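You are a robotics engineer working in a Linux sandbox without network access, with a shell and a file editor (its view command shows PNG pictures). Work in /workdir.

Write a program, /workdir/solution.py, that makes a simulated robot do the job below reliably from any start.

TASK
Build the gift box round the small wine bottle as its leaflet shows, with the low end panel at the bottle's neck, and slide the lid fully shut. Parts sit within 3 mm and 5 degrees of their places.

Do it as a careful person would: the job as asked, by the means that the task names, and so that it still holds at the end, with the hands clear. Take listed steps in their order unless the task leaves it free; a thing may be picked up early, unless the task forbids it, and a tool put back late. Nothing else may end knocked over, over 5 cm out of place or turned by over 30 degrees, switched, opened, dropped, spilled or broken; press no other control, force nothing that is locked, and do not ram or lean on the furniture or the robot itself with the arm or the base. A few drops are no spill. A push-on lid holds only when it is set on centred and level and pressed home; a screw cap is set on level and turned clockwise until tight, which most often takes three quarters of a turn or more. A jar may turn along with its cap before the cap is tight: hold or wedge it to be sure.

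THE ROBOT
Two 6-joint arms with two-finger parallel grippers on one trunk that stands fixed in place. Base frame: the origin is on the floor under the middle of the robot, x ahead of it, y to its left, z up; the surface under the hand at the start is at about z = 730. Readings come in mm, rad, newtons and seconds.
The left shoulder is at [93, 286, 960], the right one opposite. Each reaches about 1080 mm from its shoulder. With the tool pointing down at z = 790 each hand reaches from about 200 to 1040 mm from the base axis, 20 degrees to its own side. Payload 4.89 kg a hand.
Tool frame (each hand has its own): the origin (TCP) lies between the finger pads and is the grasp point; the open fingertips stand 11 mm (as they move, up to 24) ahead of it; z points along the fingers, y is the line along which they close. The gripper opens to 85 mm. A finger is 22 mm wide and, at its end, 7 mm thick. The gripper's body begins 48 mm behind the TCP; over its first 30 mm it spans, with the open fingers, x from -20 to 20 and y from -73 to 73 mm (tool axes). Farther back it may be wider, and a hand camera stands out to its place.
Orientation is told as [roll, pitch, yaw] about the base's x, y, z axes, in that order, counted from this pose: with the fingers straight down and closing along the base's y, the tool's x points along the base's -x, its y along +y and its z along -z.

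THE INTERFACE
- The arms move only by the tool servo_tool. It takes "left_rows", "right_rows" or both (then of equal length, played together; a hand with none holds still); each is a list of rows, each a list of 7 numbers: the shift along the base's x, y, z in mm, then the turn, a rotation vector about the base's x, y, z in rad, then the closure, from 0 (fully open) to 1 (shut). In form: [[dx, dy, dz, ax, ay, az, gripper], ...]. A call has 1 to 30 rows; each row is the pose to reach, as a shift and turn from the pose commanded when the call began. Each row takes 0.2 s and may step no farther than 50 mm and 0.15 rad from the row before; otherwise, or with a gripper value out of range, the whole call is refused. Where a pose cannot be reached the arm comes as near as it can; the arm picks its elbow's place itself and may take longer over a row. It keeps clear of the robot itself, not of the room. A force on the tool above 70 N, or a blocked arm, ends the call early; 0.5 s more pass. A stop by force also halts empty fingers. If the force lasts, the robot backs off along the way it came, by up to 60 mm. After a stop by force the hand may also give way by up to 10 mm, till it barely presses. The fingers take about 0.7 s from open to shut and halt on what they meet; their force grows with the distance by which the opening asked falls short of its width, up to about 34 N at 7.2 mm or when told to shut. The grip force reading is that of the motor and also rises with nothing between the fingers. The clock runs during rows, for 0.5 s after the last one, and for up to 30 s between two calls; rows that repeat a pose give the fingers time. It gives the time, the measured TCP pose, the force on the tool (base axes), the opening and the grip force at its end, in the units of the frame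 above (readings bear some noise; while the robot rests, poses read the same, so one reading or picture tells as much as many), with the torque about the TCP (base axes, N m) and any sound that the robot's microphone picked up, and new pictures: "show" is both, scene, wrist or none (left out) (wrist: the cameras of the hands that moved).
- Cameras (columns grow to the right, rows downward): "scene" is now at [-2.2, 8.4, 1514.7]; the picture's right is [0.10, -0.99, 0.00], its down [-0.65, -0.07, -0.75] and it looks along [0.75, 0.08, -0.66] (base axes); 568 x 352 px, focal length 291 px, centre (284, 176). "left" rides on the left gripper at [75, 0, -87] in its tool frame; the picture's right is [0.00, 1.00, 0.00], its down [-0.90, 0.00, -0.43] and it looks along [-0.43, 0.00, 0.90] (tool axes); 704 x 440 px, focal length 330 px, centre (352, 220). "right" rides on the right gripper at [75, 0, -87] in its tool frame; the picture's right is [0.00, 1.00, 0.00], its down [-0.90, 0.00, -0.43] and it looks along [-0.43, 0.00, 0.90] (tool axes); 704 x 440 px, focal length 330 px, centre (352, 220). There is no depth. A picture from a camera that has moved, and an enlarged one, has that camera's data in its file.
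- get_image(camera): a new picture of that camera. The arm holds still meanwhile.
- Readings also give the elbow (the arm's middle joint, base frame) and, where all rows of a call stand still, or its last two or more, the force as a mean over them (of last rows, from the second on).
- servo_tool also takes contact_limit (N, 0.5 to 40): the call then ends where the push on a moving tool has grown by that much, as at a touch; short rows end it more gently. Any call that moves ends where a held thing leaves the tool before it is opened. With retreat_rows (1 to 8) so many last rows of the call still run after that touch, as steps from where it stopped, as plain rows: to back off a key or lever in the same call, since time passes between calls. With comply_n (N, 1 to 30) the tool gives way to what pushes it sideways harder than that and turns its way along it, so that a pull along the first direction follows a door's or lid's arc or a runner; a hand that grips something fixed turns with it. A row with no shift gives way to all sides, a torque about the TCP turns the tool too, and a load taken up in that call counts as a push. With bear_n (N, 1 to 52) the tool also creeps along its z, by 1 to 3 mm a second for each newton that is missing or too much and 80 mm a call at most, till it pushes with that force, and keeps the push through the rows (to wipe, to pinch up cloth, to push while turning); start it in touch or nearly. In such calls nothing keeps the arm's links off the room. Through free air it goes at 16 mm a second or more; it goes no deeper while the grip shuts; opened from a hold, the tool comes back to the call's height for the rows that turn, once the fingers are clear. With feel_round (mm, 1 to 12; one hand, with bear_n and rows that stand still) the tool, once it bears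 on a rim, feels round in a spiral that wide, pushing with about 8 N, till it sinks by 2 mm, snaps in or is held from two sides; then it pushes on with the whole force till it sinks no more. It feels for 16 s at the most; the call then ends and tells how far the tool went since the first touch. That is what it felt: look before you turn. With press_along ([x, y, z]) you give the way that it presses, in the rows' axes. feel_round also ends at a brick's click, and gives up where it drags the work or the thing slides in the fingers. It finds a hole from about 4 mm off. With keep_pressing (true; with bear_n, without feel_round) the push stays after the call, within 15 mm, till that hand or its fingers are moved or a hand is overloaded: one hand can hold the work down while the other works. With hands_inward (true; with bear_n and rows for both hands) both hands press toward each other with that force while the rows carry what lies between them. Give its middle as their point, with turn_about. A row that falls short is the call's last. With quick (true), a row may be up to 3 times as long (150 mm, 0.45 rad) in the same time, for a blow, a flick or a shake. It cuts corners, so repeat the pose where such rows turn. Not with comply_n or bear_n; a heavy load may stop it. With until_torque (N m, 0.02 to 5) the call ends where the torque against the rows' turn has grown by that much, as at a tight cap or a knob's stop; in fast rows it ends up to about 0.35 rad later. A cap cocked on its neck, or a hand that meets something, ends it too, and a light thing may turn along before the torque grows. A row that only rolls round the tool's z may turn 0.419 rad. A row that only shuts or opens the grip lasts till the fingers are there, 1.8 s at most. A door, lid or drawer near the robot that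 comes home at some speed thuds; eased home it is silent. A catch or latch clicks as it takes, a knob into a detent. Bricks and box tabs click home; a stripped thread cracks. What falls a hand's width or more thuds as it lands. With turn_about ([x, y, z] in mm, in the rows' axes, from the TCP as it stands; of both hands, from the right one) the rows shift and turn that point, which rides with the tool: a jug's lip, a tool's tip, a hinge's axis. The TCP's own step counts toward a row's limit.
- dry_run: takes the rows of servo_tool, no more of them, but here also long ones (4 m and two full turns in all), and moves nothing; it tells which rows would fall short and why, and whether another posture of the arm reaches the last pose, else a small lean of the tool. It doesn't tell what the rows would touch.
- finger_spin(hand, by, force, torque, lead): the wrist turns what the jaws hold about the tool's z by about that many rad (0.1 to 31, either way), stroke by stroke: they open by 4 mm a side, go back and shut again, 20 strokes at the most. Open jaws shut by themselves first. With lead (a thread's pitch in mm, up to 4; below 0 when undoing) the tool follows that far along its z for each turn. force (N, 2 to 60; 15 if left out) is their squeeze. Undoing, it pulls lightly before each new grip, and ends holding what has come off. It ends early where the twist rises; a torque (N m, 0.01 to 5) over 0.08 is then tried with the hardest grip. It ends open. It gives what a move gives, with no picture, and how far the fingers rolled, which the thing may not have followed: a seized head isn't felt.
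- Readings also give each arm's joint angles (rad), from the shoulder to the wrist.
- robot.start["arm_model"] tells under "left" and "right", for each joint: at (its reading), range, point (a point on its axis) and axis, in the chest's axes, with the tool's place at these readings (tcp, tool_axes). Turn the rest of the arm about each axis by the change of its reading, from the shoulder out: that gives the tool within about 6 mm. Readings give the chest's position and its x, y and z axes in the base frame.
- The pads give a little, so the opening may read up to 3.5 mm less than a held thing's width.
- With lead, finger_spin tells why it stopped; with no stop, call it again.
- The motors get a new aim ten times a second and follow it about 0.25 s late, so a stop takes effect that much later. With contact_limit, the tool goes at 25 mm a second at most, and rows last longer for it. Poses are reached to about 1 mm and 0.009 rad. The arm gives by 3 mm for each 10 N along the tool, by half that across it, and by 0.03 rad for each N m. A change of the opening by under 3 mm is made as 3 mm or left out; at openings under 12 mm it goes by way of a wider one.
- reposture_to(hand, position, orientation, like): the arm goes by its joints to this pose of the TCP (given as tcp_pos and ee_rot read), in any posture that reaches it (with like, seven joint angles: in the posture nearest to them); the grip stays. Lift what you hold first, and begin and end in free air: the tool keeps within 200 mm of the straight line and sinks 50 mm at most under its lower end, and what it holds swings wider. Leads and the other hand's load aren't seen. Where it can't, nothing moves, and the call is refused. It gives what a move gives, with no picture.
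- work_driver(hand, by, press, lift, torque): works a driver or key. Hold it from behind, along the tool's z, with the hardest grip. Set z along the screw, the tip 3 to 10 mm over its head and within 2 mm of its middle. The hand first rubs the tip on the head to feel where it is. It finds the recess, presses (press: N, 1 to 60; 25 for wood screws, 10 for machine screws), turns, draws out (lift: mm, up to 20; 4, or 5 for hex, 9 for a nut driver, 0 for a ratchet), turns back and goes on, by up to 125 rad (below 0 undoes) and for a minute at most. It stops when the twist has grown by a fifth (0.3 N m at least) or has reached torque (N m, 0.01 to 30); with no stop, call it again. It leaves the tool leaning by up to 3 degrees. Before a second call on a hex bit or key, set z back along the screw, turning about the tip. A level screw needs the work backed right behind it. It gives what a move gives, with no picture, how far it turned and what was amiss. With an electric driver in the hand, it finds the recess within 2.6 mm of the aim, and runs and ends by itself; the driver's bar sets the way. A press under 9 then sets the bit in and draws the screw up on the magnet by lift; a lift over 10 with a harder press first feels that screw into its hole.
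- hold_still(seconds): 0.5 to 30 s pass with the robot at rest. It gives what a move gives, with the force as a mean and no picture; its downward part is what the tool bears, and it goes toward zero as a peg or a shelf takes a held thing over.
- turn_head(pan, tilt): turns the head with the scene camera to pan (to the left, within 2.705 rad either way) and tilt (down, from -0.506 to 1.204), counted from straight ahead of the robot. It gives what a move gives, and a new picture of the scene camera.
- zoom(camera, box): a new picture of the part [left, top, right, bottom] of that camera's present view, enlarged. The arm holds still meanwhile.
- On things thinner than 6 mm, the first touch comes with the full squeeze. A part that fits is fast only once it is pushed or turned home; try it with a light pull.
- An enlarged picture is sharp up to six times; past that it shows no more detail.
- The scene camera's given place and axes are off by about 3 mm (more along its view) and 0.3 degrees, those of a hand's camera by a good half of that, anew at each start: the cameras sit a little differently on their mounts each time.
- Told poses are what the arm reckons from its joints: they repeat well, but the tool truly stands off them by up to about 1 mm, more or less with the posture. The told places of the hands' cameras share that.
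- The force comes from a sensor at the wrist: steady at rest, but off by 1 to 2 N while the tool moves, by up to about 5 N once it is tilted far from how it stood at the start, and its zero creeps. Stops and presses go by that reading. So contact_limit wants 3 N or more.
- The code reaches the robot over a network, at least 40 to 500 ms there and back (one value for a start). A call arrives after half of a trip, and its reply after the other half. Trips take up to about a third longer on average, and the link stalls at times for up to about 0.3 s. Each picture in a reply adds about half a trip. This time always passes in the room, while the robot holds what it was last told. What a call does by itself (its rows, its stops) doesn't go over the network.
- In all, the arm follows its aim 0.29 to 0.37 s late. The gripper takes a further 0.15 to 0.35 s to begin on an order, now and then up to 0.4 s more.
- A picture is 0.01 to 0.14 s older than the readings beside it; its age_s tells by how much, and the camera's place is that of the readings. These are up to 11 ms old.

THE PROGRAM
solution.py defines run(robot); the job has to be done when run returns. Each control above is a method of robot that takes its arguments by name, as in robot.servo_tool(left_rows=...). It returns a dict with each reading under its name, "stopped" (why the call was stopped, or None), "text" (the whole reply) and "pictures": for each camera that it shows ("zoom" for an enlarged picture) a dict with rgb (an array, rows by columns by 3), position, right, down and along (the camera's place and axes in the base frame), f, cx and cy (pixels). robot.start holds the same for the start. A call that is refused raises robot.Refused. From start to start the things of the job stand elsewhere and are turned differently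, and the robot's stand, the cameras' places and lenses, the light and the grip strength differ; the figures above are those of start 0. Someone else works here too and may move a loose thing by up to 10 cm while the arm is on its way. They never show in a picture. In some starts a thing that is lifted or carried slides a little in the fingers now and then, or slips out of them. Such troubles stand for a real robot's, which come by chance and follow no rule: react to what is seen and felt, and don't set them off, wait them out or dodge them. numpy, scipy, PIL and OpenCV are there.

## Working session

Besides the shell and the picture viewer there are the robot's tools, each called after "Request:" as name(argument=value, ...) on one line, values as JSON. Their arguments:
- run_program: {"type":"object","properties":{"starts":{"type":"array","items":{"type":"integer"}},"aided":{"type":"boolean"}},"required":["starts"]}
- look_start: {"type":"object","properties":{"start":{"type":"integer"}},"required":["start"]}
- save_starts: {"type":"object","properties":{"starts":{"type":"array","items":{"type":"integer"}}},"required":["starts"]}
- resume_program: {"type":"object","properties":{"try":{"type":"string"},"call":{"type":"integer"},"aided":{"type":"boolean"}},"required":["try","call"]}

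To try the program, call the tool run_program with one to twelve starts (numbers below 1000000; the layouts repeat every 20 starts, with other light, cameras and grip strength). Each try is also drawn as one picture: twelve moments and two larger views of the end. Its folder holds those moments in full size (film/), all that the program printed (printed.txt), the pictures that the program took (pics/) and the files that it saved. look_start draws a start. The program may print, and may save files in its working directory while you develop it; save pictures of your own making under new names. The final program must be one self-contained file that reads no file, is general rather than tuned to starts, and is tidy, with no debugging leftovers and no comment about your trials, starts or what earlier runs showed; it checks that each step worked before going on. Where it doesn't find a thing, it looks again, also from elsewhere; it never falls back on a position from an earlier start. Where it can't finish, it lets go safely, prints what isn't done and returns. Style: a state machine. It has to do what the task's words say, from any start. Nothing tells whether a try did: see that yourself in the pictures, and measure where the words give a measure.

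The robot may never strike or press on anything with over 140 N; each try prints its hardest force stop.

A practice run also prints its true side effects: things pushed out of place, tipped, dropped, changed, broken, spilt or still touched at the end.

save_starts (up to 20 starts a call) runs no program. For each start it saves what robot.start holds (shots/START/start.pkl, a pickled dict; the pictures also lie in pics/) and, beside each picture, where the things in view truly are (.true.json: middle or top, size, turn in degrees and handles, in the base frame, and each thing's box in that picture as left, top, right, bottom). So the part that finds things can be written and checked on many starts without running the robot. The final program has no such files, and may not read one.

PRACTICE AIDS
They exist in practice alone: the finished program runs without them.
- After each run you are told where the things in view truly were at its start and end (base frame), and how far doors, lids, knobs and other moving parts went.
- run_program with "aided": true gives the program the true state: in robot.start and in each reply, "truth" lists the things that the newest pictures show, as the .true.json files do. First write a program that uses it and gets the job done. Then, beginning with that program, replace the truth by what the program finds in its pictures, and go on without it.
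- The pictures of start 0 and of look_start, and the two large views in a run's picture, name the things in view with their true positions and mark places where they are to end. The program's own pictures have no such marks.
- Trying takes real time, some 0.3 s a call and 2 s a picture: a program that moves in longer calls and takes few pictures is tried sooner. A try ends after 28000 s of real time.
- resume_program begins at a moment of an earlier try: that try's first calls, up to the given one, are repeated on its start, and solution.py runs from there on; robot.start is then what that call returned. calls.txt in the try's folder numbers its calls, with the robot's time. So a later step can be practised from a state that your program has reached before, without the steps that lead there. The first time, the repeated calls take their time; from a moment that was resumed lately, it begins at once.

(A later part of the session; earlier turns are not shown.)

Request:
run_program(starts=[7000,7001,7003,7004,7006,7008,7009,7011,31417,500018,999987,860010])

```text
start 7000: the program ran to its end; ended at 829 s after 365 calls; force stops 0; side effects: none; picture: runs/036_start7000/film.png
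truly, at the start (base frame, mm): grooved walnut corner post middle [705.0, -95.0, 790.0], turned 0.0 degrees; grooved walnut corner post middle [705.0, -145.0, 790.0], turned -90.0 degrees; grooved walnut corner post middle [705.0, -195.0, 790.0], turned -90.0 degrees; grooved walnut corner post middle [705.0, -245.0, 790.0], turned -180.0 degrees; railed side panel middle [836.0, 420.0, 785.0], turned -90.0 degrees; railed side panel middle [891.0, 420.0, 785.0], turned -90.0 degrees; tall end panel middle [775.0, 356.0, 785.0], turned -90.0 degrees; low end panel middle [775.0, 484.0, 779.0], turned -90.0 degrees; bottle neck cradle middle [720.0, 356.0, 766.0], turned -90.0 degrees; bottle foot cradle middle [952.0, 361.0, 756.0], turned 122.0 degrees; small wine bottle middle [927.0, -319.0, 840.0], turned -20.0 degrees; small sliding lid middle [815.0, -166.0, 769.0], turned -90.0 degrees; teal kit board middle [820.0, 120.0, 748.0], turned -90.0 degrees
truly, at the end (base frame, mm): grooved walnut corner post middle [887.0, 228.0, 790.0], turned -180.0 degrees; grooved walnut corner post middle [887.0, 12.0, 790.0], turned 90.0 degrees; grooved walnut corner post middle [783.0, 228.0, 790.0], turned -90.0 degrees; grooved walnut corner post middle [783.0, 12.0, 790.0], turned 0.0 degrees; railed side panel middle [882.0, 120.0, 794.0], turned 90.0 degrees; railed side panel middle [788.0, 120.0, 794.0], turned -90.0 degrees; tall end panel middle [834.0, 228.0, 794.0], turned 0.0 degrees; low end panel middle [835.0, 12.0, 788.0], turned -180.0 degrees; bottle neck cradle middle [835.0, 47.0, 767.0], turned 0.0 degrees; small wine bottle middle [835.0, 120.0, 788.0], turned 0.0 degrees; small sliding lid middle [836.0, 114.0, 831.0], turned -90.0 degrees
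The gift box is built and its lid is shut.
setbacks [0, 0, 0, 0, 0, 0, 0, 0, 0, 0, 0, 0, 0] real 1330

start 7001: the program ran to its end; ended at 878 s after 452 calls; force stops 0; side effects: none; picture: runs/036_start7001/film.png
truly, at the start (base frame, mm): grooved walnut corner post middle [605.0, -95.0, 790.0], turned 0.0 degrees; grooved walnut corner post middle [605.0, -145.0, 790.0], turned -90.0 degrees; grooved walnut corner post middle [605.0, -195.0, 790.0], turned -90.0 degrees; grooved walnut corner post middle [605.0, -245.0, 790.0], turned -180.0 degrees; railed side panel middle [736.0, 420.0, 785.0], turned -90.0 degrees; railed side panel middle [791.0, 420.0, 785.0], turned -90.0 degrees; tall end panel middle [675.0, 356.0, 785.0], turned -90.0 degrees; low end panel middle [675.0, 484.0, 779.0], turned -90.0 degrees; bottle neck cradle middle [620.0, 356.0, 766.0], turned -90.0 degrees; bottle foot cradle middle [548.0, 511.0, 744.0], turned 97.0 degrees; small wine bottle middle [808.0, -300.0, 840.0], turned 78.0 degrees; small sliding lid middle [715.0, -166.0, 769.0], turned -90.0 degrees; teal kit board middle [720.0, 120.0, 748.0], turned -90.0 degrees; gift box leaflet middle [989.0, 345.0, 863.0], turned -90.0 degrees; mortised gift box floor middle [735.0, 120.0, 749.0], turned -90.0 degrees
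truly, at the end (base frame, mm): grooved walnut corner post middle [787.0, 227.0, 790.0], turned -180.0 degrees; grooved walnut corner post middle [787.0, 11.0, 790.0], turned 90.0 degrees; grooved walnut corner post middle [683.0, 227.0, 790.0], turned -90.0 degrees; grooved walnut corner post middle [683.0, 11.0, 790.0], turned 0.0 degrees; railed side panel middle [782.0, 120.0, 794.0], turned 90.0 degrees; railed side panel middle [688.0, 119.0, 794.0], turned -90.0 degrees; tall end panel middle [735.0, 227.0, 794.0], turned 0.0 degrees; low end panel middle [735.0, 11.0, 788.0], turned -180.0 degrees; bottle neck cradle middle [735.0, 47.0, 767.0], turned 0.0 degrees; bottle foot cradle middle [735.0, 179.0, 762.0], turned 180.0 degrees; small wine bottle middle [735.0, 123.0, 788.0], turned -180.0 degrees; small sliding lid middle [735.0, 113.0, 831.0], turned -90.0 degrees
Setback: the corner post has slipped out of the fingers
Setback: the corner post sticks 6 mm before its seat
Setback: the corner post sticks 5 mm before its seat
Setback: the neck cradle has slipped out of the fingers
Setback: the bottle does not sit in its place
The gift box is built and its lid is shut.
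Not done: a bottle seems a little out of place, and no hand can get at it.
setbacks [1, 0, 0, 2, 0, 1, 0, 0, 0, 0, 0, 1, 0] real 1528

start 7003: the program ran to its end; ended at 874 s after 474 calls; force stops 0; side effects: none; picture: runs/036_start7003/film.png
truly, at the start (base frame, mm): grooved walnut corner post middle [605.0, -95.0, 790.0], turned 0.0 degrees; grooved walnut corner post middle [605.0, -145.0, 790.0], turned -90.0 degrees; grooved walnut corner post middle [605.0, -195.0, 790.0], turned -90.0 degrees; grooved walnut corner post middle [605.0, -245.0, 790.0], turned -180.0 degrees; railed side panel middle [736.0, 420.0, 785.0], turned -90.0 degrees; railed side panel middle [791.0, 420.0, 785.0], turned -90.0 degrees; tall end panel middle [675.0, 356.0, 785.0], turned -90.0 degrees; low end panel middle [675.0, 484.0, 779.0], turned -90.0 degrees; bottle neck cradle middle [620.0, 356.0, 766.0], turned -90.0 degrees; bottle foot cradle middle [568.0, 161.0, 756.0], turned -30.0 degrees; small wine bottle middle [804.0, -204.0, 840.0], turned -6.0 degrees; small sliding lid middle [715.0, -166.0, 769.0], turned -90.0 degrees; teal kit board middle [720.0, 120.0, 748.0], turned -90.0 degrees; mortised gift box floor middle [735.0, 120.0, 749.0], turned -90.0 degrees
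truly, at the end (base frame, mm): grooved walnut corner post middle [787.0, 228.0, 790.0], turned 180.0 degrees; grooved walnut corner post middle [787.0, 11.0, 790.0], turned 90.0 degrees; grooved walnut corner post middle [683.0, 228.0, 790.0], turned -89.0 degrees; grooved walnut corner post middle [683.0, 11.0, 790.0], turned 0.0 degrees; railed side panel middle [782.0, 120.0, 794.0], turned 90.0 degrees; railed side panel middle [688.0, 119.0, 794.0], turned -90.0 degrees; tall end panel middle [735.0, 229.0, 794.0], turned 0.0 degrees; low end panel middle [736.0, 12.0, 788.0], turned -180.0 degrees; small sliding lid middle [736.0, 115.0, 831.0], turned -90.0 degrees
Setback: the neck cradle sticks 6 mm before its seat
Setback: the bottle does not sit in its place
Setback: the lid does not sit in its place
Setback: the tall end panel does not sit in its place
Setback: the tall end panel has caught and moved in the fingers
Setback: the lid does not sit in its place
Setback: the lid does not sit in its place
Setback: the lid has caught and moved in the fingers
The gift box is built and its lid is shut.
Not done: a bottle seems a little out of place, and no hand can get at it.
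setbacks [0, 0, 0, 0, 0, 1, 0, 0, 0, 1, 0, 3, 3] real 1474

start 7004: the program ran to its end; ended at 729 s after 377 calls; force stops 0; side effects: none; picture: runs/036_start7004/film.png
truly, at the start (base frame, mm): grooved walnut corner post middle [655.0, -195.0, 790.0], turned 0.0 degrees; grooved walnut corner post middle [655.0, -245.0, 790.0], turned -90.0 degrees; grooved walnut corner post middle [655.0, -295.0, 790.0], turned -90.0 degrees; grooved walnut corner post middle [655.0, -345.0, 790.0], turned -180.0 degrees; railed side panel middle [786.0, 320.0, 785.0], turned -90.0 degrees; railed side panel middle [841.0, 320.0, 785.0], turned -90.0 degrees; tall end panel middle [725.0, 256.0, 785.0], turned -90.0 degrees; low end panel middle [725.0, 384.0, 779.0], turned -90.0 degrees; bottle neck cradle middle [670.0, 256.0, 766.0], turned -90.0 degrees; bottle foot cradle middle [629.0, 113.0, 756.0], turned -58.0 degrees; small wine bottle middle [860.0, -361.0, 840.0], turned 89.0 degrees; small sliding lid middle [765.0, -266.0, 769.0], turned -90.0 degrees; teal kit board middle [770.0, 20.0, 748.0], turned -90.0 degrees; mortised gift box floor middle [785.0, 20.0, 749.0], turned -90.0 degrees
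truly, at the end (base frame, mm): grooved walnut corner post middle [837.0, 129.0, 790.0], turned 180.0 degrees; grooved walnut corner post middle [836.0, -87.0, 790.0], turned 90.0 degrees; grooved walnut corner post middle [733.0, 129.0, 790.0], turned -90.0 degrees; grooved walnut corner post middle [732.0, -87.0, 790.0], turned 0.0 degrees; railed side panel middle [831.0, 21.0, 794.0], turned 90.0 degrees; railed side panel middle [738.0, 21.0, 794.0], turned -90.0 degrees; tall end panel middle [785.0, 129.0, 794.0], turned 0.0 degrees; low end panel middle [785.0, -87.0, 788.0], turned -180.0 degrees; bottle neck cradle middle [785.0, -51.0, 767.0], turned 180.0 degrees; small wine bottle middle [785.0, 21.0, 788.0], turned 0.0 degrees; small sliding lid middle [784.0, 15.0, 831.0], turned -90.0 degrees
Setback: the corner post sticks 6 mm before its seat
Setback: the neck cradle sticks 6 mm before its seat
The gift box is built and its lid is shut.
setbacks [0, 0, 0, 1, 0, 1, 0, 0, 0, 0, 0, 0, 0] real 1250

start 7006: the program ran to its end; ended at 715 s after 404 calls; force stops 0; side effects: none; picture: runs/036_start7006/film.png
truly, at the start (base frame, mm): grooved walnut corner post middle [655.0, -295.0, 790.0], turned 0.0 degrees; grooved walnut corner post middle [655.0, -345.0, 790.0], turned -90.0 degrees; grooved walnut corner post middle [655.0, -395.0, 790.0], turned -90.0 degrees; grooved walnut corner post middle [655.0, -445.0, 790.0], turned -180.0 degrees; railed side panel middle [786.0, 220.0, 785.0], turned -90.0 degrees; railed side panel middle [841.0, 220.0, 785.0], turned -90.0 degrees; tall end panel middle [725.0, 156.0, 785.0], turned -90.0 degrees; low end panel middle [725.0, 284.0, 779.0], turned -90.0 degrees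; bottle neck cradle middle [670.0, 156.0, 766.0], turned -90.0 degrees; bottle foot cradle middle [622.0, 377.0, 734.0], turned 19.0 degrees; small wine bottle middle [877.0, -497.0, 840.0], turned -54.0 degrees; small sliding lid middle [765.0, -366.0, 769.0], turned -90.0 degrees; teal kit board middle [770.0, -80.0, 748.0], turned -90.0 degrees
truly, at the end (base frame, mm): grooved walnut corner post middle [838.0, 29.0, 790.0], turned 180.0 degrees; grooved walnut corner post middle [837.0, -187.0, 790.0], turned 90.0 degrees; grooved walnut corner post middle [734.0, 29.0, 790.0], turned -90.0 degrees; grooved walnut corner post middle [733.0, -187.0, 790.0], turned 0.0 degrees; railed side panel middle [832.0, -79.0, 794.0], turned 90.0 degrees; railed side panel middle [738.0, -79.0, 794.0], turned -90.0 degrees; tall end panel middle [786.0, 29.0, 794.0], turned 0.0 degrees; low end panel middle [785.0, -187.0, 788.0], turned -180.0 degrees; small wine bottle middle [785.0, -80.0, 788.0], turned 180.0 degrees; small sliding lid middle [786.0, -85.0, 831.0], turned -90.0 degrees
Setback: the corner post sticks 6 mm before its seat
Setback: the corner post sticks 6 mm before its seat
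Setback: the corner post sticks 6 mm before its seat
Setback: the corner post sticks 6 mm before its seat
The gift box is built and its lid is shut.
setbacks [0, 0, 0, 4, 0, 0, 0, 0, 0, 0, 0, 0, 0] real 1286

start 7008: the program ran to its end; ended at 674 s after 360 calls; force stops 0; side effects: none; picture: runs/036_start7008/film.png
truly, at the start (base frame, mm): grooved walnut corner post middle [655.0, -145.0, 790.0], turned 0.0 degrees; grooved walnut corner post middle [655.0, -195.0, 790.0], turned -90.0 degrees; grooved walnut corner post middle [655.0, -245.0, 790.0], turned -90.0 degrees; grooved walnut corner post middle [655.0, -295.0, 790.0], turned -180.0 degrees; railed side panel middle [786.0, 370.0, 785.0], turned -90.0 degrees; railed side panel middle [841.0, 370.0, 785.0], turned -90.0 degrees; tall end panel middle [725.0, 306.0, 785.0], turned -90.0 degrees; low end panel middle [725.0, 434.0, 779.0], turned -90.0 degrees; bottle neck cradle middle [670.0, 306.0, 766.0], turned -90.0 degrees; bottle foot cradle middle [621.0, 230.0, 756.0], turned -111.0 degrees; small wine bottle middle [878.0, -346.0, 840.0], turned -146.0 degrees; small sliding lid middle [765.0, -216.0, 769.0], turned -90.0 degrees; teal kit board middle [770.0, 70.0, 748.0], turned -90.0 degrees; mortised gift box floor middle [785.0, 70.0, 749.0], turned -90.0 degrees; gift box leaflet middle [1039.0, 295.0, 863.0], turned -90.0 degrees
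truly, at the end (base frame, mm): grooved walnut corner post middle [837.0, 178.0, 790.0], turned -180.0 degrees; grooved walnut corner post middle [837.0, -38.0, 790.0], turned 90.0 degrees; grooved walnut corner post middle [733.0, 178.0, 790.0], turned -91.0 degrees; grooved walnut corner post middle [733.0, -38.0, 790.0], turned 0.0 degrees; railed side panel middle [832.0, 71.0, 794.0], turned 90.0 degrees; railed side panel middle [738.0, 70.0, 794.0], turned -90.0 degrees; tall end panel middle [785.0, 178.0, 794.0], turned 0.0 degrees; low end panel middle [785.0, -38.0, 788.0], turned -180.0 degrees; bottle neck cradle middle [785.0, -2.0, 767.0], turned 0.0 degrees; bottle foot cradle middle [785.0, 130.0, 762.0], turned -180.0 degrees; small wine bottle middle [785.0, 70.0, 788.0], turned -180.0 degrees; small sliding lid middle [785.0, 64.0, 831.0], turned -90.0 degrees
Setback: the corner post sticks 6 mm before its seat
The gift box is built and its lid is shut.
setbacks [0, 0, 0, 1, 0, 0, 0, 0, 0, 0, 0, 0, 0] real 1177

start 7009: the program ran to its end; ended at 742 s after 378 calls; force stops 0; side effects: none; picture: runs/036_start7009/film.png
truly, at the start (base frame, mm): grooved walnut corner post middle [655.0, -195.0, 790.0], turned 0.0 degrees; grooved walnut corner post middle [655.0, -245.0, 790.0], turned -90.0 degrees; grooved walnut corner post middle [655.0, -295.0, 790.0], turned -90.0 degrees; grooved walnut corner post middle [655.0, -345.0, 790.0], turned -180.0 degrees; railed side panel middle [786.0, 320.0, 785.0], turned -90.0 degrees; railed side panel middle [841.0, 320.0, 785.0], turned -90.0 degrees; tall end panel middle [725.0, 256.0, 785.0], turned -90.0 degrees; low end panel middle [725.0, 384.0, 779.0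], turned -90.0 degrees; bottle neck cradle middle [670.0, 256.0, 766.0], turned -90.0 degrees; bottle foot cradle middle [642.0, 177.0, 756.0], turned -40.0 degrees; small wine bottle middle [866.0, -411.0, 840.0], turned 67.0 degrees; small sliding lid middle [765.0, -266.0, 769.0], turned -90.0 degrees; teal kit board middle [770.0, 20.0, 748.0], turned -90.0 degrees; gift box leaflet middle [1039.0, 245.0, 863.0], turned -90.0 degrees; mortised gift box floor middle [785.0, 20.0, 749.0], turned -90.0 degrees; ice pail leaflet middle [1039.0, -205.0, 863.0], turned -90.0 degrees
truly, at the end (base frame, mm): grooved walnut corner post middle [837.0, 129.0, 790.0], turned -180.0 degrees; grooved walnut corner post middle [837.0, -87.0, 790.0], turned 90.0 degrees; grooved walnut corner post middle [733.0, 129.0, 790.0], turned -90.0 degrees; grooved walnut corner post middle [733.0, -87.0, 790.0], turned 0.0 degrees; railed side panel middle [832.0, 21.0, 794.0], turned 90.0 degrees; railed side panel middle [738.0, 21.0, 794.0], turned -90.0 degrees; tall end panel middle [785.0, 129.0, 794.0], turned 0.0 degrees; low end panel middle [785.0, -88.0, 788.0], turned -180.0 degrees; bottle neck cradle middle [785.0, -51.0, 767.0], turned 180.0 degrees; small wine bottle middle [785.0, 21.0, 788.0], turned 0.0 degrees; small sliding lid middle [786.0, 15.0, 831.0], turned -90.0 degrees
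Setback: the corner post sticks 6 mm before its seat
Setback: the corner post sticks 6 mm before its seat
Setback: the corner post sticks 6 mm before its seat
The gift box is built and its lid is shut.
setbacks [0, 0, 2, 1, 0, 0, 0, 0, 0, 0, 0, 0, 0] real 1294

start 7011: the program ran to its end; ended at 761 s after 400 calls; force stops 0; side effects: none; picture: runs/036_start7011/film.png
truly, at the start (base frame, mm): grooved walnut corner post middle [555.0, -145.0, 790.0], turned 0.0 degrees; grooved walnut corner post middle [555.0, -195.0, 790.0], turned -90.0 degrees; grooved walnut corner post middle [555.0, -245.0, 790.0], turned -90.0 degrees; grooved walnut corner post middle [555.0, -295.0, 790.0], turned -180.0 degrees; railed side panel middle [686.0, 370.0, 785.0], turned -90.0 degrees; railed side panel middle [741.0, 370.0, 785.0], turned -90.0 degrees; tall end panel middle [625.0, 306.0, 785.0], turned -90.0 degrees; low end panel middle [625.0, 434.0, 779.0], turned -90.0 degrees; bottle neck cradle middle [570.0, 306.0, 766.0], turned -90.0 degrees; bottle foot cradle middle [570.0, 545.0, 734.0], turned 165.0 degrees; small wine bottle middle [770.0, -367.0, 840.0], turned -90.0 degrees; small sliding lid middle [665.0, -216.0, 769.0], turned -90.0 degrees; mortised gift box floor middle [685.0, 70.0, 749.0], turned -90.0 degrees; teal kit board middle [670.0, 70.0, 748.0], turned -90.0 degrees; ice pail leaflet middle [939.0, -155.0, 863.0], turned -90.0 degrees
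truly, at the end (base frame, mm): grooved walnut corner post middle [737.0, 178.0, 790.0], turned -180.0 degrees; grooved walnut corner post middle [738.0, -38.0, 790.0], turned 91.0 degrees; grooved walnut corner post middle [633.0, 178.0, 790.0], turned -90.0 degrees; grooved walnut corner post middle [633.0, -38.0, 790.0], turned 0.0 degrees; railed side panel middle [732.0, 70.0, 794.0], turned 90.0 degrees; railed side panel middle [638.0, 70.0, 794.0], turned -90.0 degrees; tall end panel middle [685.0, 178.0, 794.0], turned 1.0 degrees; low end panel middle [686.0, -38.0, 788.0], turned -180.0 degrees; bottle neck cradle middle [685.0, -2.0, 767.0], turned -180.0 degrees; bottle foot cradle middle [685.0, 130.0, 762.0], turned 0.0 degrees; small wine bottle middle [685.0, 70.0, 788.0], turned 180.0 degrees; small sliding lid middle [685.0, 64.0, 831.0], turned -89.0 degrees
Setback: the corner post sticks 6 mm before its seat
Setback: the corner post sticks 6 mm before its seat
Setback: the corner post sticks 6 mm before its seat
The gift box is built and its lid is shut.
setbacks [0, 0, 0, 3, 0, 0, 0, 0, 0, 0, 0, 0, 0] real 1331

start 31417: the program ran to its end; ended at 1050 s after 470 calls; force stops 0; side effects: none; picture: runs/036_start31417/film.png
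truly, at the start (base frame, mm): grooved walnut corner post middle [655.0, -245.0, 790.0], turned 0.0 degrees; grooved walnut corner post middle [655.0, -295.0, 790.0], turned -90.0 degrees; grooved walnut corner post middle [655.0, -345.0, 790.0], turned -90.0 degrees; grooved walnut corner post middle [655.0, -395.0, 790.0], turned -180.0 degrees; railed side panel middle [786.0, 270.0, 785.0], turned -90.0 degrees; railed side panel middle [841.0, 270.0, 785.0], turned -90.0 degrees; tall end panel middle [725.0, 206.0, 785.0], turned -90.0 degrees; low end panel middle [725.0, 334.0, 779.0], turned -90.0 degrees; bottle neck cradle middle [670.0, 206.0, 766.0], turned -90.0 degrees; bottle foot cradle middle [658.0, 17.0, 756.0], turned -163.0 degrees; small wine bottle middle [852.0, -597.0, 756.0], turned -179.0 degrees; small sliding lid middle [765.0, -316.0, 769.0], turned -90.0 degrees; teal kit board middle [770.0, -30.0, 748.0], turned -90.0 degrees; mortised gift box floor middle [785.0, -30.0, 749.0], turned -90.0 degrees; gift box leaflet middle [1039.0, 195.0, 863.0], turned -90.0 degrees
truly, at the end (base frame, mm): grooved walnut corner post middle [837.0, 79.0, 790.0], turned 180.0 degrees; grooved walnut corner post middle [836.0, -137.0, 790.0], turned 90.0 degrees; grooved walnut corner post middle [733.0, 79.0, 790.0], turned -90.0 degrees; grooved walnut corner post middle [732.0, -137.0, 790.0], turned 0.0 degrees; railed side panel middle [831.0, -29.0, 794.0], turned 90.0 degrees; railed side panel middle [738.0, -29.0, 794.0], turned -90.0 degrees; tall end panel middle [785.0, 79.0, 794.0], turned 0.0 degrees; low end panel middle [784.0, -137.0, 788.0], turned 180.0 degrees; small wine bottle middle [785.0, -29.0, 788.0], turned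 179.0 degrees; small sliding lid middle [785.0, -35.0, 831.0], turned -90.0 degrees
Setback: the corner post has slipped out of the fingers
Setback: the corner post seems to have been knocked out of place
Setback: the corner post sticks 6 mm before its seat
Setback: the corner post sticks 7 mm before its seat
Setback: the corner post sticks 6 mm before its seat
Setback: the corner post sticks 6 mm before its seat
Setback: the foot cradle has slipped out of the fingers
The gift box is built and its lid is shut.
setbacks [0, 0, 2, 4, 1, 0, 0, 0, 0, 0, 0, 0, 0] real 1632

start 500018: the program ran to its end; ended at 669 s after 362 calls; force stops 0; side effects: none; picture: runs/036_start500018/film.png
truly, at the start (base frame, mm): grooved walnut corner post middle [655.0, -295.0, 790.0], turned 0.0 degrees; grooved walnut corner post middle [655.0, -345.0, 790.0], turned -90.0 degrees; grooved walnut corner post middle [655.0, -395.0, 790.0], turned -90.0 degrees; grooved walnut corner post middle [655.0, -445.0, 790.0], turned -180.0 degrees; railed side panel middle [786.0, 220.0, 785.0], turned -90.0 degrees; railed side panel middle [841.0, 220.0, 785.0], turned -90.0 degrees; tall end panel middle [725.0, 156.0, 785.0], turned -90.0 degrees; low end panel middle [725.0, 284.0, 779.0], turned -90.0 degrees; bottle neck cradle middle [670.0, 156.0, 766.0], turned -90.0 degrees; bottle foot cradle middle [594.0, 94.0, 734.0], turned 80.0 degrees; small wine bottle middle [823.0, -657.0, 756.0], turned 180.0 degrees; small sliding lid middle [765.0, -366.0, 769.0], turned -90.0 degrees; teal kit board middle [770.0, -80.0, 748.0], turned -90.0 degrees; mortised gift box floor middle [785.0, -80.0, 749.0], turned -90.0 degrees
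truly, at the end (base frame, mm): grooved walnut corner post middle [837.0, 28.0, 790.0], turned -180.0 degrees; grooved walnut corner post middle [837.0, -188.0, 790.0], turned 90.0 degrees; grooved walnut corner post middle [733.0, 28.0, 790.0], turned -90.0 degrees; grooved walnut corner post middle [734.0, -188.0, 790.0], turned 0.0 degrees; railed side panel middle [832.0, -79.0, 794.0], turned 90.0 degrees; railed side panel middle [739.0, -80.0, 794.0], turned -90.0 degrees; tall end panel middle [785.0, 28.0, 794.0], turned 0.0 degrees; low end panel middle [786.0, -188.0, 788.0], turned -180.0 degrees; small wine bottle middle [786.0, -81.0, 788.0], turned -180.0 degrees; small sliding lid middle [785.0, -85.0, 831.0], turned -90.0 degrees
The gift box is built and its lid is shut.
setbacks [0, 0, 0, 0, 0, 0, 0, 0, 0, 0, 0, 0, 0] real 1180

start 999987: the program ran to its end; ended at 754 s after 358 calls; force stops 0; side effects: none; picture: runs/036_start999987/film.png
truly, at the start (base frame, mm): grooved walnut corner post middle [755.0, -145.0, 790.0], turned 0.0 degrees; grooved walnut corner post middle [755.0, -195.0, 790.0], turned -90.0 degrees; grooved walnut corner post middle [755.0, -245.0, 790.0], turned -90.0 degrees; grooved walnut corner post middle [755.0, -295.0, 790.0], turned -180.0 degrees; railed side panel middle [886.0, 370.0, 785.0], turned -90.0 degrees; railed side panel middle [941.0, 370.0, 785.0], turned -90.0 degrees; tall end panel middle [825.0, 306.0, 785.0], turned -90.0 degrees; low end panel middle [825.0, 434.0, 779.0], turned -90.0 degrees; bottle neck cradle middle [770.0, 306.0, 766.0], turned -90.0 degrees; bottle foot cradle middle [996.0, 333.0, 756.0], turned -104.0 degrees; small wine bottle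 middle [993.0, -322.0, 840.0], turned -164.0 degrees; small sliding lid middle [865.0, -216.0, 769.0], turned -90.0 degrees; mortised gift box floor middle [885.0, 70.0, 749.0], turned -90.0 degrees; teal kit board middle [870.0, 70.0, 748.0], turned -90.0 degrees
truly, at the end (base frame, mm): grooved walnut corner post middle [937.0, -37.0, 790.0], turned 90.0 degrees; grooved walnut corner post middle [937.0, 179.0, 790.0], turned 180.0 degrees; grooved walnut corner post middle [833.0, 179.0, 790.0], turned -90.0 degrees; grooved walnut corner post middle [833.0, -37.0, 790.0], turned 0.0 degrees; railed side panel middle [932.0, 71.0, 794.0], turned 90.0 degrees; railed side panel middle [838.0, 71.0, 794.0], turned -90.0 degrees; tall end panel middle [885.0, 179.0, 794.0], turned 0.0 degrees; low end panel middle [884.0, -37.0, 788.0], turned 180.0 degrees; small wine bottle middle [885.0, 71.0, 788.0], turned 0.0 degrees; small sliding lid middle [885.0, 65.0, 831.0], turned -90.0 degrees
The gift box is built and its lid is shut.
setbacks [0, 0, 0, 0, 0, 0, 0, 0, 0, 0, 0, 0, 0] real 1330

start 860010: the program ran to its end; ended at 735 s after 378 calls; force stops 0; side effects: none; picture: runs/036_start860010/film.png
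truly, at the start (base frame, mm): grooved walnut corner post middle [755.0, -195.0, 790.0], turned 0.0 degrees; grooved walnut corner post middle [755.0, -245.0, 790.0], turned -90.0 degrees; grooved walnut corner post middle [755.0, -295.0, 790.0], turned -90.0 degrees; grooved walnut corner post middle [755.0, -345.0, 790.0], turned -180.0 degrees; railed side panel middle [886.0, 320.0, 785.0], turned -90.0 degrees; railed side panel middle [941.0, 320.0, 785.0], turned -90.0 degrees; tall end panel middle [825.0, 256.0, 785.0], turned -90.0 degrees; low end panel middle [825.0, 384.0, 779.0], turned -90.0 degrees; bottle neck cradle middle [770.0, 256.0, 766.0], turned -90.0 degrees; bottle foot cradle middle [736.0, 369.0, 756.0], turned 103.0 degrees; small wine bottle middle [980.0, -318.0, 840.0], turned -179.0 degrees; small sliding lid middle [865.0, -266.0, 769.0], turned -90.0 degrees; teal kit board middle [870.0, 20.0, 748.0], turned -90.0 degrees
truly, at the end (base frame, mm): grooved walnut corner post middle [938.0, -86.0, 790.0], turned 90.0 degrees; grooved walnut corner post middle [937.0, 130.0, 790.0], turned -180.0 degrees; grooved walnut corner post middle [833.0, 129.0, 790.0], turned -90.0 degrees; grooved walnut corner post middle [834.0, -87.0, 790.0], turned 0.0 degrees; railed side panel middle [933.0, 22.0, 794.0], turned 90.0 degrees; railed side panel middle [838.0, 22.0, 794.0], turned -90.0 degrees; tall end panel middle [885.0, 130.0, 794.0], turned 0.0 degrees; low end panel middle [886.0, -86.0, 788.0], turned -180.0 degrees; small wine bottle middle [886.0, 22.0, 788.0], turned -180.0 degrees; small sliding lid middle [886.0, 16.0, 831.0], turned -90.0 degrees
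Setback: the neck cradle sticks 7 mm before its seat
The gift box is built and its lid is shut.
setbacks [0, 0, 0, 0, 0, 1, 0, 0, 0, 0, 0, 0, 0] real 1254
```

```bash
cd /workdir/dev; python3 brief.py 036_start7001 036_start7003; cat lg.sh; cat js.py
```

```text
== 036_start7001
  carry 0 60  (left hand): the held thing left the tool; the 
  carry 0 60  SETBACK the corner post has slipped out of the fingers
  insert 3 148  SETBACK the corner post sticks 6 mm before its seat
  insert 3 157  SETBACK the corner post sticks 5 mm before its seat
  carry 5 197 20 (left hand): the held thing left the tool; th
  carry 5 197  SETBACK the neck cradle has slipped out of the fingers
  search 5 199  43 locate 4 neck cradle [681.1 75.5 782.6] [-0.3 0. 1. ] 180 51.82 3.8s
  search 5 199  44 locate 4 neck cradle [689.2 77.2 775. ] [-0. 0. 1.] -0 226.27 4.6s
  choose 5 245  plan bottle right cost 8.0 [ 0. 6.7 83.2] [ 0. -0.8 -0.6] w 52.0 72.0 True
  align 6 255  49 held d [-0. -0.2 -1.4] [ 3.2 -0.3 0.5] sup [0.0, 0.85, 0.8] 0.83
  find_grooves 10 384 [0.4, 3.1, 0.1, 4.1, -0.4, 0.2, 0.2]
  inspect 10 407  72 old 6 d [-0.3 4.1 -0.4] [-1.1 0. -0. ] 0.81
  inspect 10 407  73 old 0 d [-0.6 -1. -0.4] [ 1.7 -0.7 -0.1] 0.72
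  review 11 410
  review 11 410  74 seated d [ 0.2 4. -0.3] [-0.2 0. -0. ] sup [0.92, 0.85] 0.88
  review 11 410  SETBACK the bottle does not sit in its place
  end finish 12 450
== 036_start7003
  insert 5 160  SETBACK the neck cradle sticks 6 mm before its seat
  choose 5 175  plan bottle right cost 8.0 [ 0. 6.7 83.2] [ 0. -0.8 -0.6] w 52.0 72.0 True
  approach 6 177  34 loose d [-1.3 0.1 0.4] [-0.2 0. 3. ] sup [0.61, 0.75] 0.69
  inspect 10 323  56 old 0 d [-0.1 -0.3 2. ] [ 0.4 -0.3 0. ] 0.69
  inspect 10 323  58 old 6 d [-0.3 3.9 0.3] [-0.4 0. -0.2] 0.85
  review 11 326
  review 11 326  59 seated d [ 0.3 3.9 -0.2] [-0.5 0. 0.1] sup [0.86, 0.71] 0.78
  review 11 326  SETBACK the bottle does not sit in its place
  inspect 11 363  65 old 0 d [0.3 2.6 0.5] [-3.6 -0.1 -0.1] 0.88
  inspect 11 363  66 old 2 d [-0.1 2.8 0.4] [-3.7 -0.2 0.5] 0.9
  inspect 11 363  67 old 9 d [-0.1 1.2 -3.2] [-1.7 -0.2 -0.1] 0.64
  inspect 11 363  68 seated d [-0.1 4.4 -0.1] [ 0. -0. -0.2] sup [0.84, 0.88, 0.93] 0.88
  review 12 366
  review 12 366  69 seated d [-0.1 4.5 0.1] [-0. -0. -0.2] sup [0.99, 0.99] 0.99
  review 12 366  SETBACK the lid does not sit in its place
  review 11 372
  review 11 372  70 seated d [0.1 3.1 0.1] [-4.3 0. -0.1] sup [0.63, 0.65] 0.64
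  review 11 372  SETBACK the tall end panel does not sit in its place
  choose 11 376  plan tall end panel left cost 9.7 [-0. 0. 96.8] [ 0. 0. -1.] w 8.0 28.0 True
  align 9 381  71 box d [0.1 5.9 0.4] [0.1 0.2 0.1] sup [0.69, 0.98, 1.0] 0.88
  align 9 381  73 old 0 d [-0.8 -0.2 2.3] [ 0.1 -1.2 0.1] 0.7
  align 9 381  74 old 2 d [0.2 2.7 0.2] [-3.6 -0.2 0.1] 0.69
  align 9 381  SETBACK the tall end panel has caught and moved in the fingers
  align 9 385  74 box d [ 0.1 -5.4 0.1] [-0.1 -0.1 0. ] sup [0.98, 0.96, 1.0] 0.87
  align 9 385  76 old 0 d [0. 1.6 0.4] [-2.6 0. -0.3] 0.63
  align 9 385  77 old 2 d [0. 2. 0.2] [-2.5 -0.3 -0.1] 0.82
  approach 11 401  80 loose d [-0.1 -6.1 -0. ] [ 0.1 -0.3 0.5] sup [0.69, 0.94] 0.83
  inspect 11 413  82 old 0 d [0.2 2.2 0.2] [-3.4 0. -0.3] 0.84
  inspect 11 413  83 old 2 d [-0.2 2.2 0.4] [-3.2 -0.1 0.8] 0.89
  inspect 11 413  84 old 9 d [-0.5 0.7 -3.7] [-1. -1. 1.1] 0.7
  inspect 11 413  85 seated d [ 0.1 4.1 -0.2] [0.1 0. 0.3] sup [0.87, 0.87, 0.96] 0.9
  review 12 416
  review 12 416  86 seated d [0.1 4.1 0.1] [-0. -0. 0.3] sup [0.93, 0.96] 0.94
  review 12 416  SETBACK the lid does not sit in its place
  review 11 422
  review 11 422  87 seated d [0. 2.8 0.1] [-3.9 -0.1 0. ] sup [0.58, 0.78] 0.67
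  align 11 432  90 old 0 d [-0.3 2.3 1. ] [-3.5 -0.7 -0.3] 0.89
  align 11 432  91 old 2 d [-0.4 2.5 0.2] [-3.4 -0.2 0.5] 0.89
  inspect 11 439  92 old 0 d [0.2 2. 0.1] [-3.2 0.1 -0.2] 0.86
  inspect 11 439  93 old 2 d [-0.1 2.2 0.3] [-3.2 -0.1 0.5] 0.9
  inspect 11 439  94 old 9 d [-0.3 0.5 -3.7] [-0.8 -0.9 0.9] 0.68
  inspect 11 439  95 seated d [ 0.2 4. -0.2] [0.1 0. 0.2] sup [0.84, 0.85, 0.95] 0.88
  review 12 442
  review 12 442  96 seated d [0.2 4. 0.1] [-0. -0. 0.2] sup [0.96, 0.94] 0.95
  review 12 442  SETBACK the lid does not sit in its place
  review 11 448
  review 11 448  97 seated d [ 0.2 2.7 -0.1] [-3.7 0.1 -0.1] sup [0.61, 0.78] 0.69
  align 11 458  100 old 0 d [-0. 2.1 0.8] [-3.1 -0.6 -0.5] 0.89
  align 11 458  101 old 2 d [-0.3 2.3 -0.2] [-3.4 -0.2 0.8] 0.88
  align 11 458  SETBACK the lid has caught and moved in the fingers
  inspect 11 469  103 old 2 d [-0.1 0.4 0.2] [-0.9 -0.2 1.4] 0.88
  end finish 12 472
#!/bin/bash
# lg.sh run step
awk -v s=$2 '/^[a-z]/{on=($3==s && $1!="choose")} on' /workdir/runs/$1/log.txt | sed -e 's/(\(left\|right\) hand): the force.*//' -e 's/ real .*//' -e 's/ [0-9.]*s$//' -e 's/  */ /g' | grep -v "^ [be] [lr] " | cut -c1-130
import sys,glob,cv2
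from dbg import sheet
ims=[]
for a in sys.argv[1:]:
    r,n=a.split('/');f=glob.glob('/workdir/runs/%s/m%03d_*.jpg'%(r,int(n)))[0];im=cv2.imread(f)
    s=min(1,740/im.shape[1],260/im.shape[0]);im=cv2.resize(im,None,fx=s,fy=s,interpolation=cv2.INTER_AREA);cv2.putText(im,a[-6:],(3,14),0,.5,(0,255,255),1);ims.append(im)
sheet(ims,'/tmp/a.png',1500)
```

```bash
cd /workdir/dev; grep -A1 'choose step 9' ../runs/036_start7001/log.txt | cut -c1-150; bash lg.sh 036_start7001 10; grep -A1 'choose step 9' ../runs/036_start7003/log.txt| cut -c1-150;  bash lg.sh 036_start7003 10; grep -h 'plan low' ../runs/03[46]*/log.txt | cut -c1-120 | sort | uniq -c | sort -rn
```

```text
choose step 9 call 368 t 718 real 1201
   plan low end panel left cost 1.4 [-0.   0.  69.9] [ 0.  0. -1.] w 6.0 26.0 True 
approach step 10 call 368 t 718
 67 loose d [ 1.2 1.1 -0.8] [ 0.4 0.1 -0. ] sup [1.0, 0.92] 0.95 at [675.4 484.9 778.2]
grip step 10 call 371 t 724
 f [675. 484.6 816.5] [-0.5 0.3 0.8] [-4. -5. 2.]
 opening 5.9
lift step 10 call 373 t 730
 f [674.9 484.6 866.3] [-0.3 0.6 -0.7] [-7. -2. 0.]
carry step 10 call 374 t 734
align step 10 call 375 t 740
 67 box d [-0. 0.9 0.5] [ 0. -0.1 0. ] sup [0.92, 0.91, 0.93] 0.86 at [735.5 119.8 749.5]
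 68 held d [ 0.1 -0.2 1. ] [ 0.1 0.1 -0.1] sup [0.93, 0.91, 0.74] 0.83 at [735.8 10.4 886.4]
 f [735.5 11.8 922.6] [-0.3 0.5 0. ] [-6. -3. 2.]
insert step 10 call 379 t 743
 f [735.4 11.8 904.4] [-0.6 0.1 0.4] [-1. -7. 2.]
 short 79.5
align step 10 call 380 t 745
 68 box d [ 0.2 -0.3 0.1] [-0.1 -0. 0. ] sup [0.89, 0.78, 0.86] 0.85 at [735.7 119.5 749.5]
 69 held d [-0. -0. -0.] [ 0. -0. -0.] sup [0.93, 0.84, 0.75] 0.82 at [736.2 11.4 867.5]
 f [735.4 11.9 904.4] [-0.6 0.3 0.2] [-3. -7. 1.]
find_grooves step 10 call 384 t 749
 w (0.4, 0.27) (1.0, 1.08)
 w (3.1, 2.98) (1.1, 1.06)
 w (0.1, -0.04) (1.0, 1.01)
 w (4.1, 4.1) (1.1, 1.05)
 w (-0.4, -0.35) (1.1, 1.04)
 w (0.2, 2.22) (1.1, 1.1)
 w (0.2, 0.19) (1.1, 1.05)
align step 10 call 400 t 772
 69 box d [-0.2 -0. 0. ] [-0.1 0. 0.1] sup [0.85, 0.85, 0.89] 0.85 at [735.5 119.5 749.5]
 70 held d [-0. 0.1 0. ] [0.1 0. 0.1] sup [0.84, 0.95, 0.8] 0.85 at [736.2 10.9 859.6]
 f [735.9 11. 896.7] [-0.5 -0.1 0.1] [ 3. -5. 2.]
insert step 10 call 404 t 775
 f [735.3 11.1 825.4] [-1.3 0. 3.3] [ 5. -12. 2.]
 short 0.1
release step 10 call 405 t 780
inspect step 10 call 407 t 784
 70 box d [-0.1 -0.4 0.4] [-0. -0.1 -0. ] sup [0.78, 0.94, 0.98] 0.86 at [735.4 119.1 749.9]
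 71 seated d [-0.3 -0.1 -0.2] [ 0.5 -0.1 -0.2] sup [0.97, 1.0, 0.81] 0.92 at [735.3 10.9 788.6]
 72 old 6 d [-0.3 4.1 -0.4] [-1.1 0. -0. ] 0.81
 73 old 0 d [-0.6 -1. -0.4] [ 1.7 -0.7 -0.1] 0.72
choose step 9 call 294 t 548 real 855
   plan low end panel left cost 1.4 [-0.   0.  69.9] [ 0.  0. -1.] w 6.0 26.0 True 
--
choose step 9 call 399 t 733 real 1232
      e l 411 fast [0.01, -0.37, 0.6] [0.11, -0.31, 0.07]
approach step 10 call 294 t 548
 52 loose d [ 0.2 0.3 -0.4] [-0.1 -0. -0.1] sup [0.9, 0.93] 0.92 at [675.5 483.3 778.6]
grip step 10 call 297 t 555
 f [674.8 482.9 816.4] [-0.1 0.3 0.8] [-4. 0. 0.]
 opening 6.1
lift step 10 call 299 t 560
 f [674.7 482.9 866.3] [-0.4 0.5 0.1] [-8. -5. -1.]
carry step 10 call 300 t 563
align step 10 call 301 t 569
 52 box d [-0. 0.5 0.5] [ 0. -0.1 0. ] sup [0.87, 0.96, 0.9] 0.86 at [735.1 119.6 749.5]
 53 held d [ 1.1 -0.2 0.6] [ 0.1 -0.2 -0. ] sup [0.92, 0.91, 0.65] 0.79 at [736.5 10.7 886.7]
 f [734.3 11.5 923.9] [0.5 0.7 0. ] [-11. 8. 0.]
insert step 10 call 305 t 573
 f [733.9 11.7 905. ] [-0.3 0.3 0.4] [-5. -3. 0.]
 short 79.4
align step 10 call 306 t 575
 53 box d [ 0.3 0. -0.2] [-0. -0. 0.] sup [0.91, 0.93, 0.9] 0.85 at [735.3 119.7 749.3]
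 54 held d [ 0.1 -0.1 0.1] [ 0. -0. -0.1] sup [0.89, 0.86, 0.65] 0.76 at [735.6 11.8 867.9]
 f [733.9 11.7 905. ] [0.1 0.2 0.2] [-3. 2. 0.]
find_grooves step 10 call 310 t 579
 w (0.4, 0.32) (-0.1, -0.02)
 w (0.6, 0.62) (-0.3, -0.01)
 w (0.9, 0.7) (-0.1, -0.02)
align step 10 call 316 t 587
 54 box d [ 0. -0.2 -0.1] [-0.1 -0. 0. ] sup [0.88, 0.96, 0.9] 0.86 at [735.3 119.5 749.2]
 55 held d [-0. 0. 0.1] [ 0. -0. 0.] sup [0.92, 0.9, 0.67] 0.79 at [735.7 11.7 859.9]
 f [734.2 11.6 897.2] [0.3 0.1 0.8] [-2. 6. -1.]
insert step 10 call 320 t 591
 f [734. 11.6 825.5] [-0.2 0.7 2. ] [-9. -4. 1.]
 short 0.2
release step 10 call 321 t 596
inspect step 10 call 323 t 600
 55 box d [-0.1 0.1 0.1] [0.1 0. 0. ] sup [0.92, 0.96, 0.96] 0.88 at [735.2 119.6 749.4]
 56 old 0 d [-0.1 -0.3 2. ] [ 0.4 -0.3 0. ] 0.69
 57 seated d [ 0. 0. -0.1] [0.1 0.1 0. ] sup [0.97, 1.0, 0.59] 0.83 at [735.3 11.6 788.1]
 58 old 6 d [-0.3 3.9 0.3] [-0.4 0. -0.2] 0.85
      4    plan low end panel left cost 1.4 [-0.   0.  69.9] [ 0.  0. -1.] w 6.0 26.0 True 
      2    plan low end panel left cost 8.2 [16.2  0.  64.4] [ 0.6  0.  -0.8] w 6.0 26.0 True 
      2    plan low end panel left cost 5.8 [-6.9  0.  71.5] [ 0.4  0.  -0.9] w 6.0 26.0 True 
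      2    plan low end panel left cost 3.1 [-2.3  0.  72.8] [ 0.1  0.  -1. ] w 6.0 26.0 True 
      2    plan low end panel left cost 2.2 [-23.5   0.   72.9] [ 0.  0. -1.] w 6.0 26.0 True 
      2    plan low end panel left cost 2.1 [-0.   0.  72.9] [ 0.  0. -1.] w 6.0 26.0 True 
      2    plan low end panel left cost 1.6 [-0.   0.  72.9] [ 0.  0. -1.] w 6.0 26.0 True 
      1    plan low end panel left cost 7.9 [17.5  0.  65.3] [ 0.5  0.  -0.9] w 6.0 26.0 True 
      1    plan low end panel left cost 7.8 [17.5  0.  65.3] [ 0.5  0.  -0.9] w 6.0 26.0 True 
      1    plan low end panel left cost 7.7 [17.5  0.  65.3] [ 0.5  0.  -0.9] w 6.0 26.0 True 
      1    plan low end panel left cost 4.9 [-4.6  0.  72.3] [ 0.3  0.  -1. ] w 6.0 26.0 True 
      1    plan low end panel left cost 3.0 [-2.3  0.  72.8] [ 0.1  0.  -1. ] w 6.0 26.0 True 
      1    plan low end panel left cost 2.9 [-2.3  0.  72.8] [ 0.1  0.  -1. ] w 6.0 26.0 True 
```

```bash
cd /workdir/dev; bash lg.sh 036_start7003 11 | head -60; python3 js.py 036_start7003/{61,62,63,64,65,68}
```

```text
review step 11 call 326 t 600
 58 box d [-0.2 -0.1 -0.5] [-0.1 -0.2 -0.1] sup [0.25, 0.94] 0.8 at [735. 119.5 748.9]
 59 seated d [ 0.3 3.9 -0.2] [-0.5 0. 0.1] sup [0.86, 0.71] 0.78 at [735.2 122.5 787.7]
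 SETBACK the bottle does not sit in its place
recover step 11 call 330 t 609
approach step 11 call 332 t 626
 60 loose d [ 0.5 -0.5 -0.5] [-0.2 -0.2 -0.1] sup [0.77, 0.97] 0.89 at [ 715.6 -167.5 768.3]
grip step 11 call 335 t 630
 f [ 715.1 -269.1 787.4] [-1. -0.7 2.8] [12. -8. 3.]
 opening 16.0
lift step 11 call 337 t 636
 f [ 714.5 -269.2 816.6] [-0.6 -0.5 -0.4] [ 3. -8. 1.]
carry step 11 call 338 t 638
align step 11 call 339 t 640
 60 box d [ 1.9 -0.6 -0.4] [0.1 0.1 0.1] sup [0.0, 0.98, 1.0] 0.9 at [736.9 118.9 748.5]
 61 held d [-0.3 -0.3 -0. ] [ 0.5 -0. -0.2] sup [0.8, 0.93, 0.84] 0.86 at [ 733.8 -130.8 831.3]
 f [ 735.9 -233.6 850.4] [-1. -0.1 -0.6] [ -3. -16. 1.]
lay_nose step 11 call 343 t 645
 f [ 735.2 -196.2 855.1] [-0.8 -0.6 -0.7] [ 4. -14. 1.]
 f [ 735.6 -195.9 848.8] [-0.2 -0.8 1.3] [32. 0. 5.]
insert step 11 call 345 t 651
 f [ 735.6 -169. 848.7] [-0.7 -1.2 0.2] [ 25. -11. 2.]
 short 180.1
align step 11 call 346 t 655
 61 box d [ 0.4 0.5 -0.4] [-0.1 0.1 0. ] sup [0.3, 1.0, 1.0] 0.9 at [735.7 118.8 748.7]
 62 held d [-0. 0.1 0.3] [ 0.4 -0. 0. ] sup [0.89, 0.92, 0.74] 0.83 at [735.7 -67.9 830.1]
 f [ 735.4 -169.2 850.7] [-0.6 -0.3 -0.5] [ 7. -13. 0.]
insert step 11 call 350 t 658
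 f [735.2 -88.6 851.1] [-0.9 -0.8 0.1] [ 19. -17. 3.]
 short 99.7
align step 11 call 351 t 662
 62 box d [-0.2 0.2 0.2] [-0. -0.1 0. ] sup [0.8, 1.0, 1.0] 0.9 at [735. 118.4 749.3]
 63 held d [-0. 0. -0.1] [-0. 0.1 0. ] sup [0.83, 0.93, 0.84] 0.86 at [735. 12.6 831.6]
 f [735.2 -88.8 851.2] [-0.7 -0.8 0.3] [ 17. -13. 1.]
insert step 11 call 355 t 666
 f [735.5 -13.3 851.3] [-0.7 -1.2 2.4] [ 10. -20. -2.]
 short 24.5
align step 11 call 356 t 670
 63 box d [ 0.4 -0.1 -0.4] [-0. -0.1 -0. ] sup [1.0, 1.0, 0.98] 0.92 at [735.3 118.2 748.9]
 64 held d [-1.1 0.2 -0.4] [-0.1 0.2 0.6] sup [0.76, 0.9, 0.85] 0.85 at [733.8 88.3 831.4]
 f [735.3 -13.8 851.3] [-1.1 0.3 2.3] [ 16. -17. 18.]
insert step 11 call 360 t 673
 f [735.2 11.2 851.4] [-1.3 -2.2 3.6] [ 8. -15. 10.]
 short -0.3
release step 11 call 361 t 677
inspect step 11 call 363 t 681
 64 box d [-0. -0.4 0.1] [ 0. 0.1 -0. ] sup [1.0, 0.98, 0.98] 0.82 at [735.3 117.9 749.1]
 65 old 0 d [0.3 2.6 0.5] [-3.6 -0.1 -0.1] 0.88
 66 old 2 d [-0.1 2.8 0.4] [-3.7 -0.2 0.5] 0.9
 67 old 9 d [-0.1 1.2 -3.2] [-1.7 -0.2 -0.1] 0.64
 68 seated d [-0.1 4.4 -0.1] [ 0. -0. -0.2] sup [0.84, 0.88, 0.93] 0.88 at [735.3 116.2 831.5]
review step 11 call 372 t 699
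 69 box d [-0. -1.1 0. ] [-0.1 0. -0. ] sup [0.81, 0.87] 0.8 at [735.1 118.7 748.5]
 70 seated d [0.1 3.1 0.1] [-4.3 0. -0.1] sup [0.63, 0.65] 0.64 at [735.4 229.8 793.8]
 SETBACK the tall end panel does not sit in its place
recover step 11 call 376 t 706
approach step 11 call 401 t 741
 80 loose d [-0.1 -6.1 -0. ] [ 0.1 -0.3 0.5] sup [0.69, 0.94] 0.83 at [735.2 112. 831.1]
grip step 11 call 404 t 746
 f [734.9 9.8 849.3] [-0.6 -1.7 3.2] [22. -7. 2.]
```

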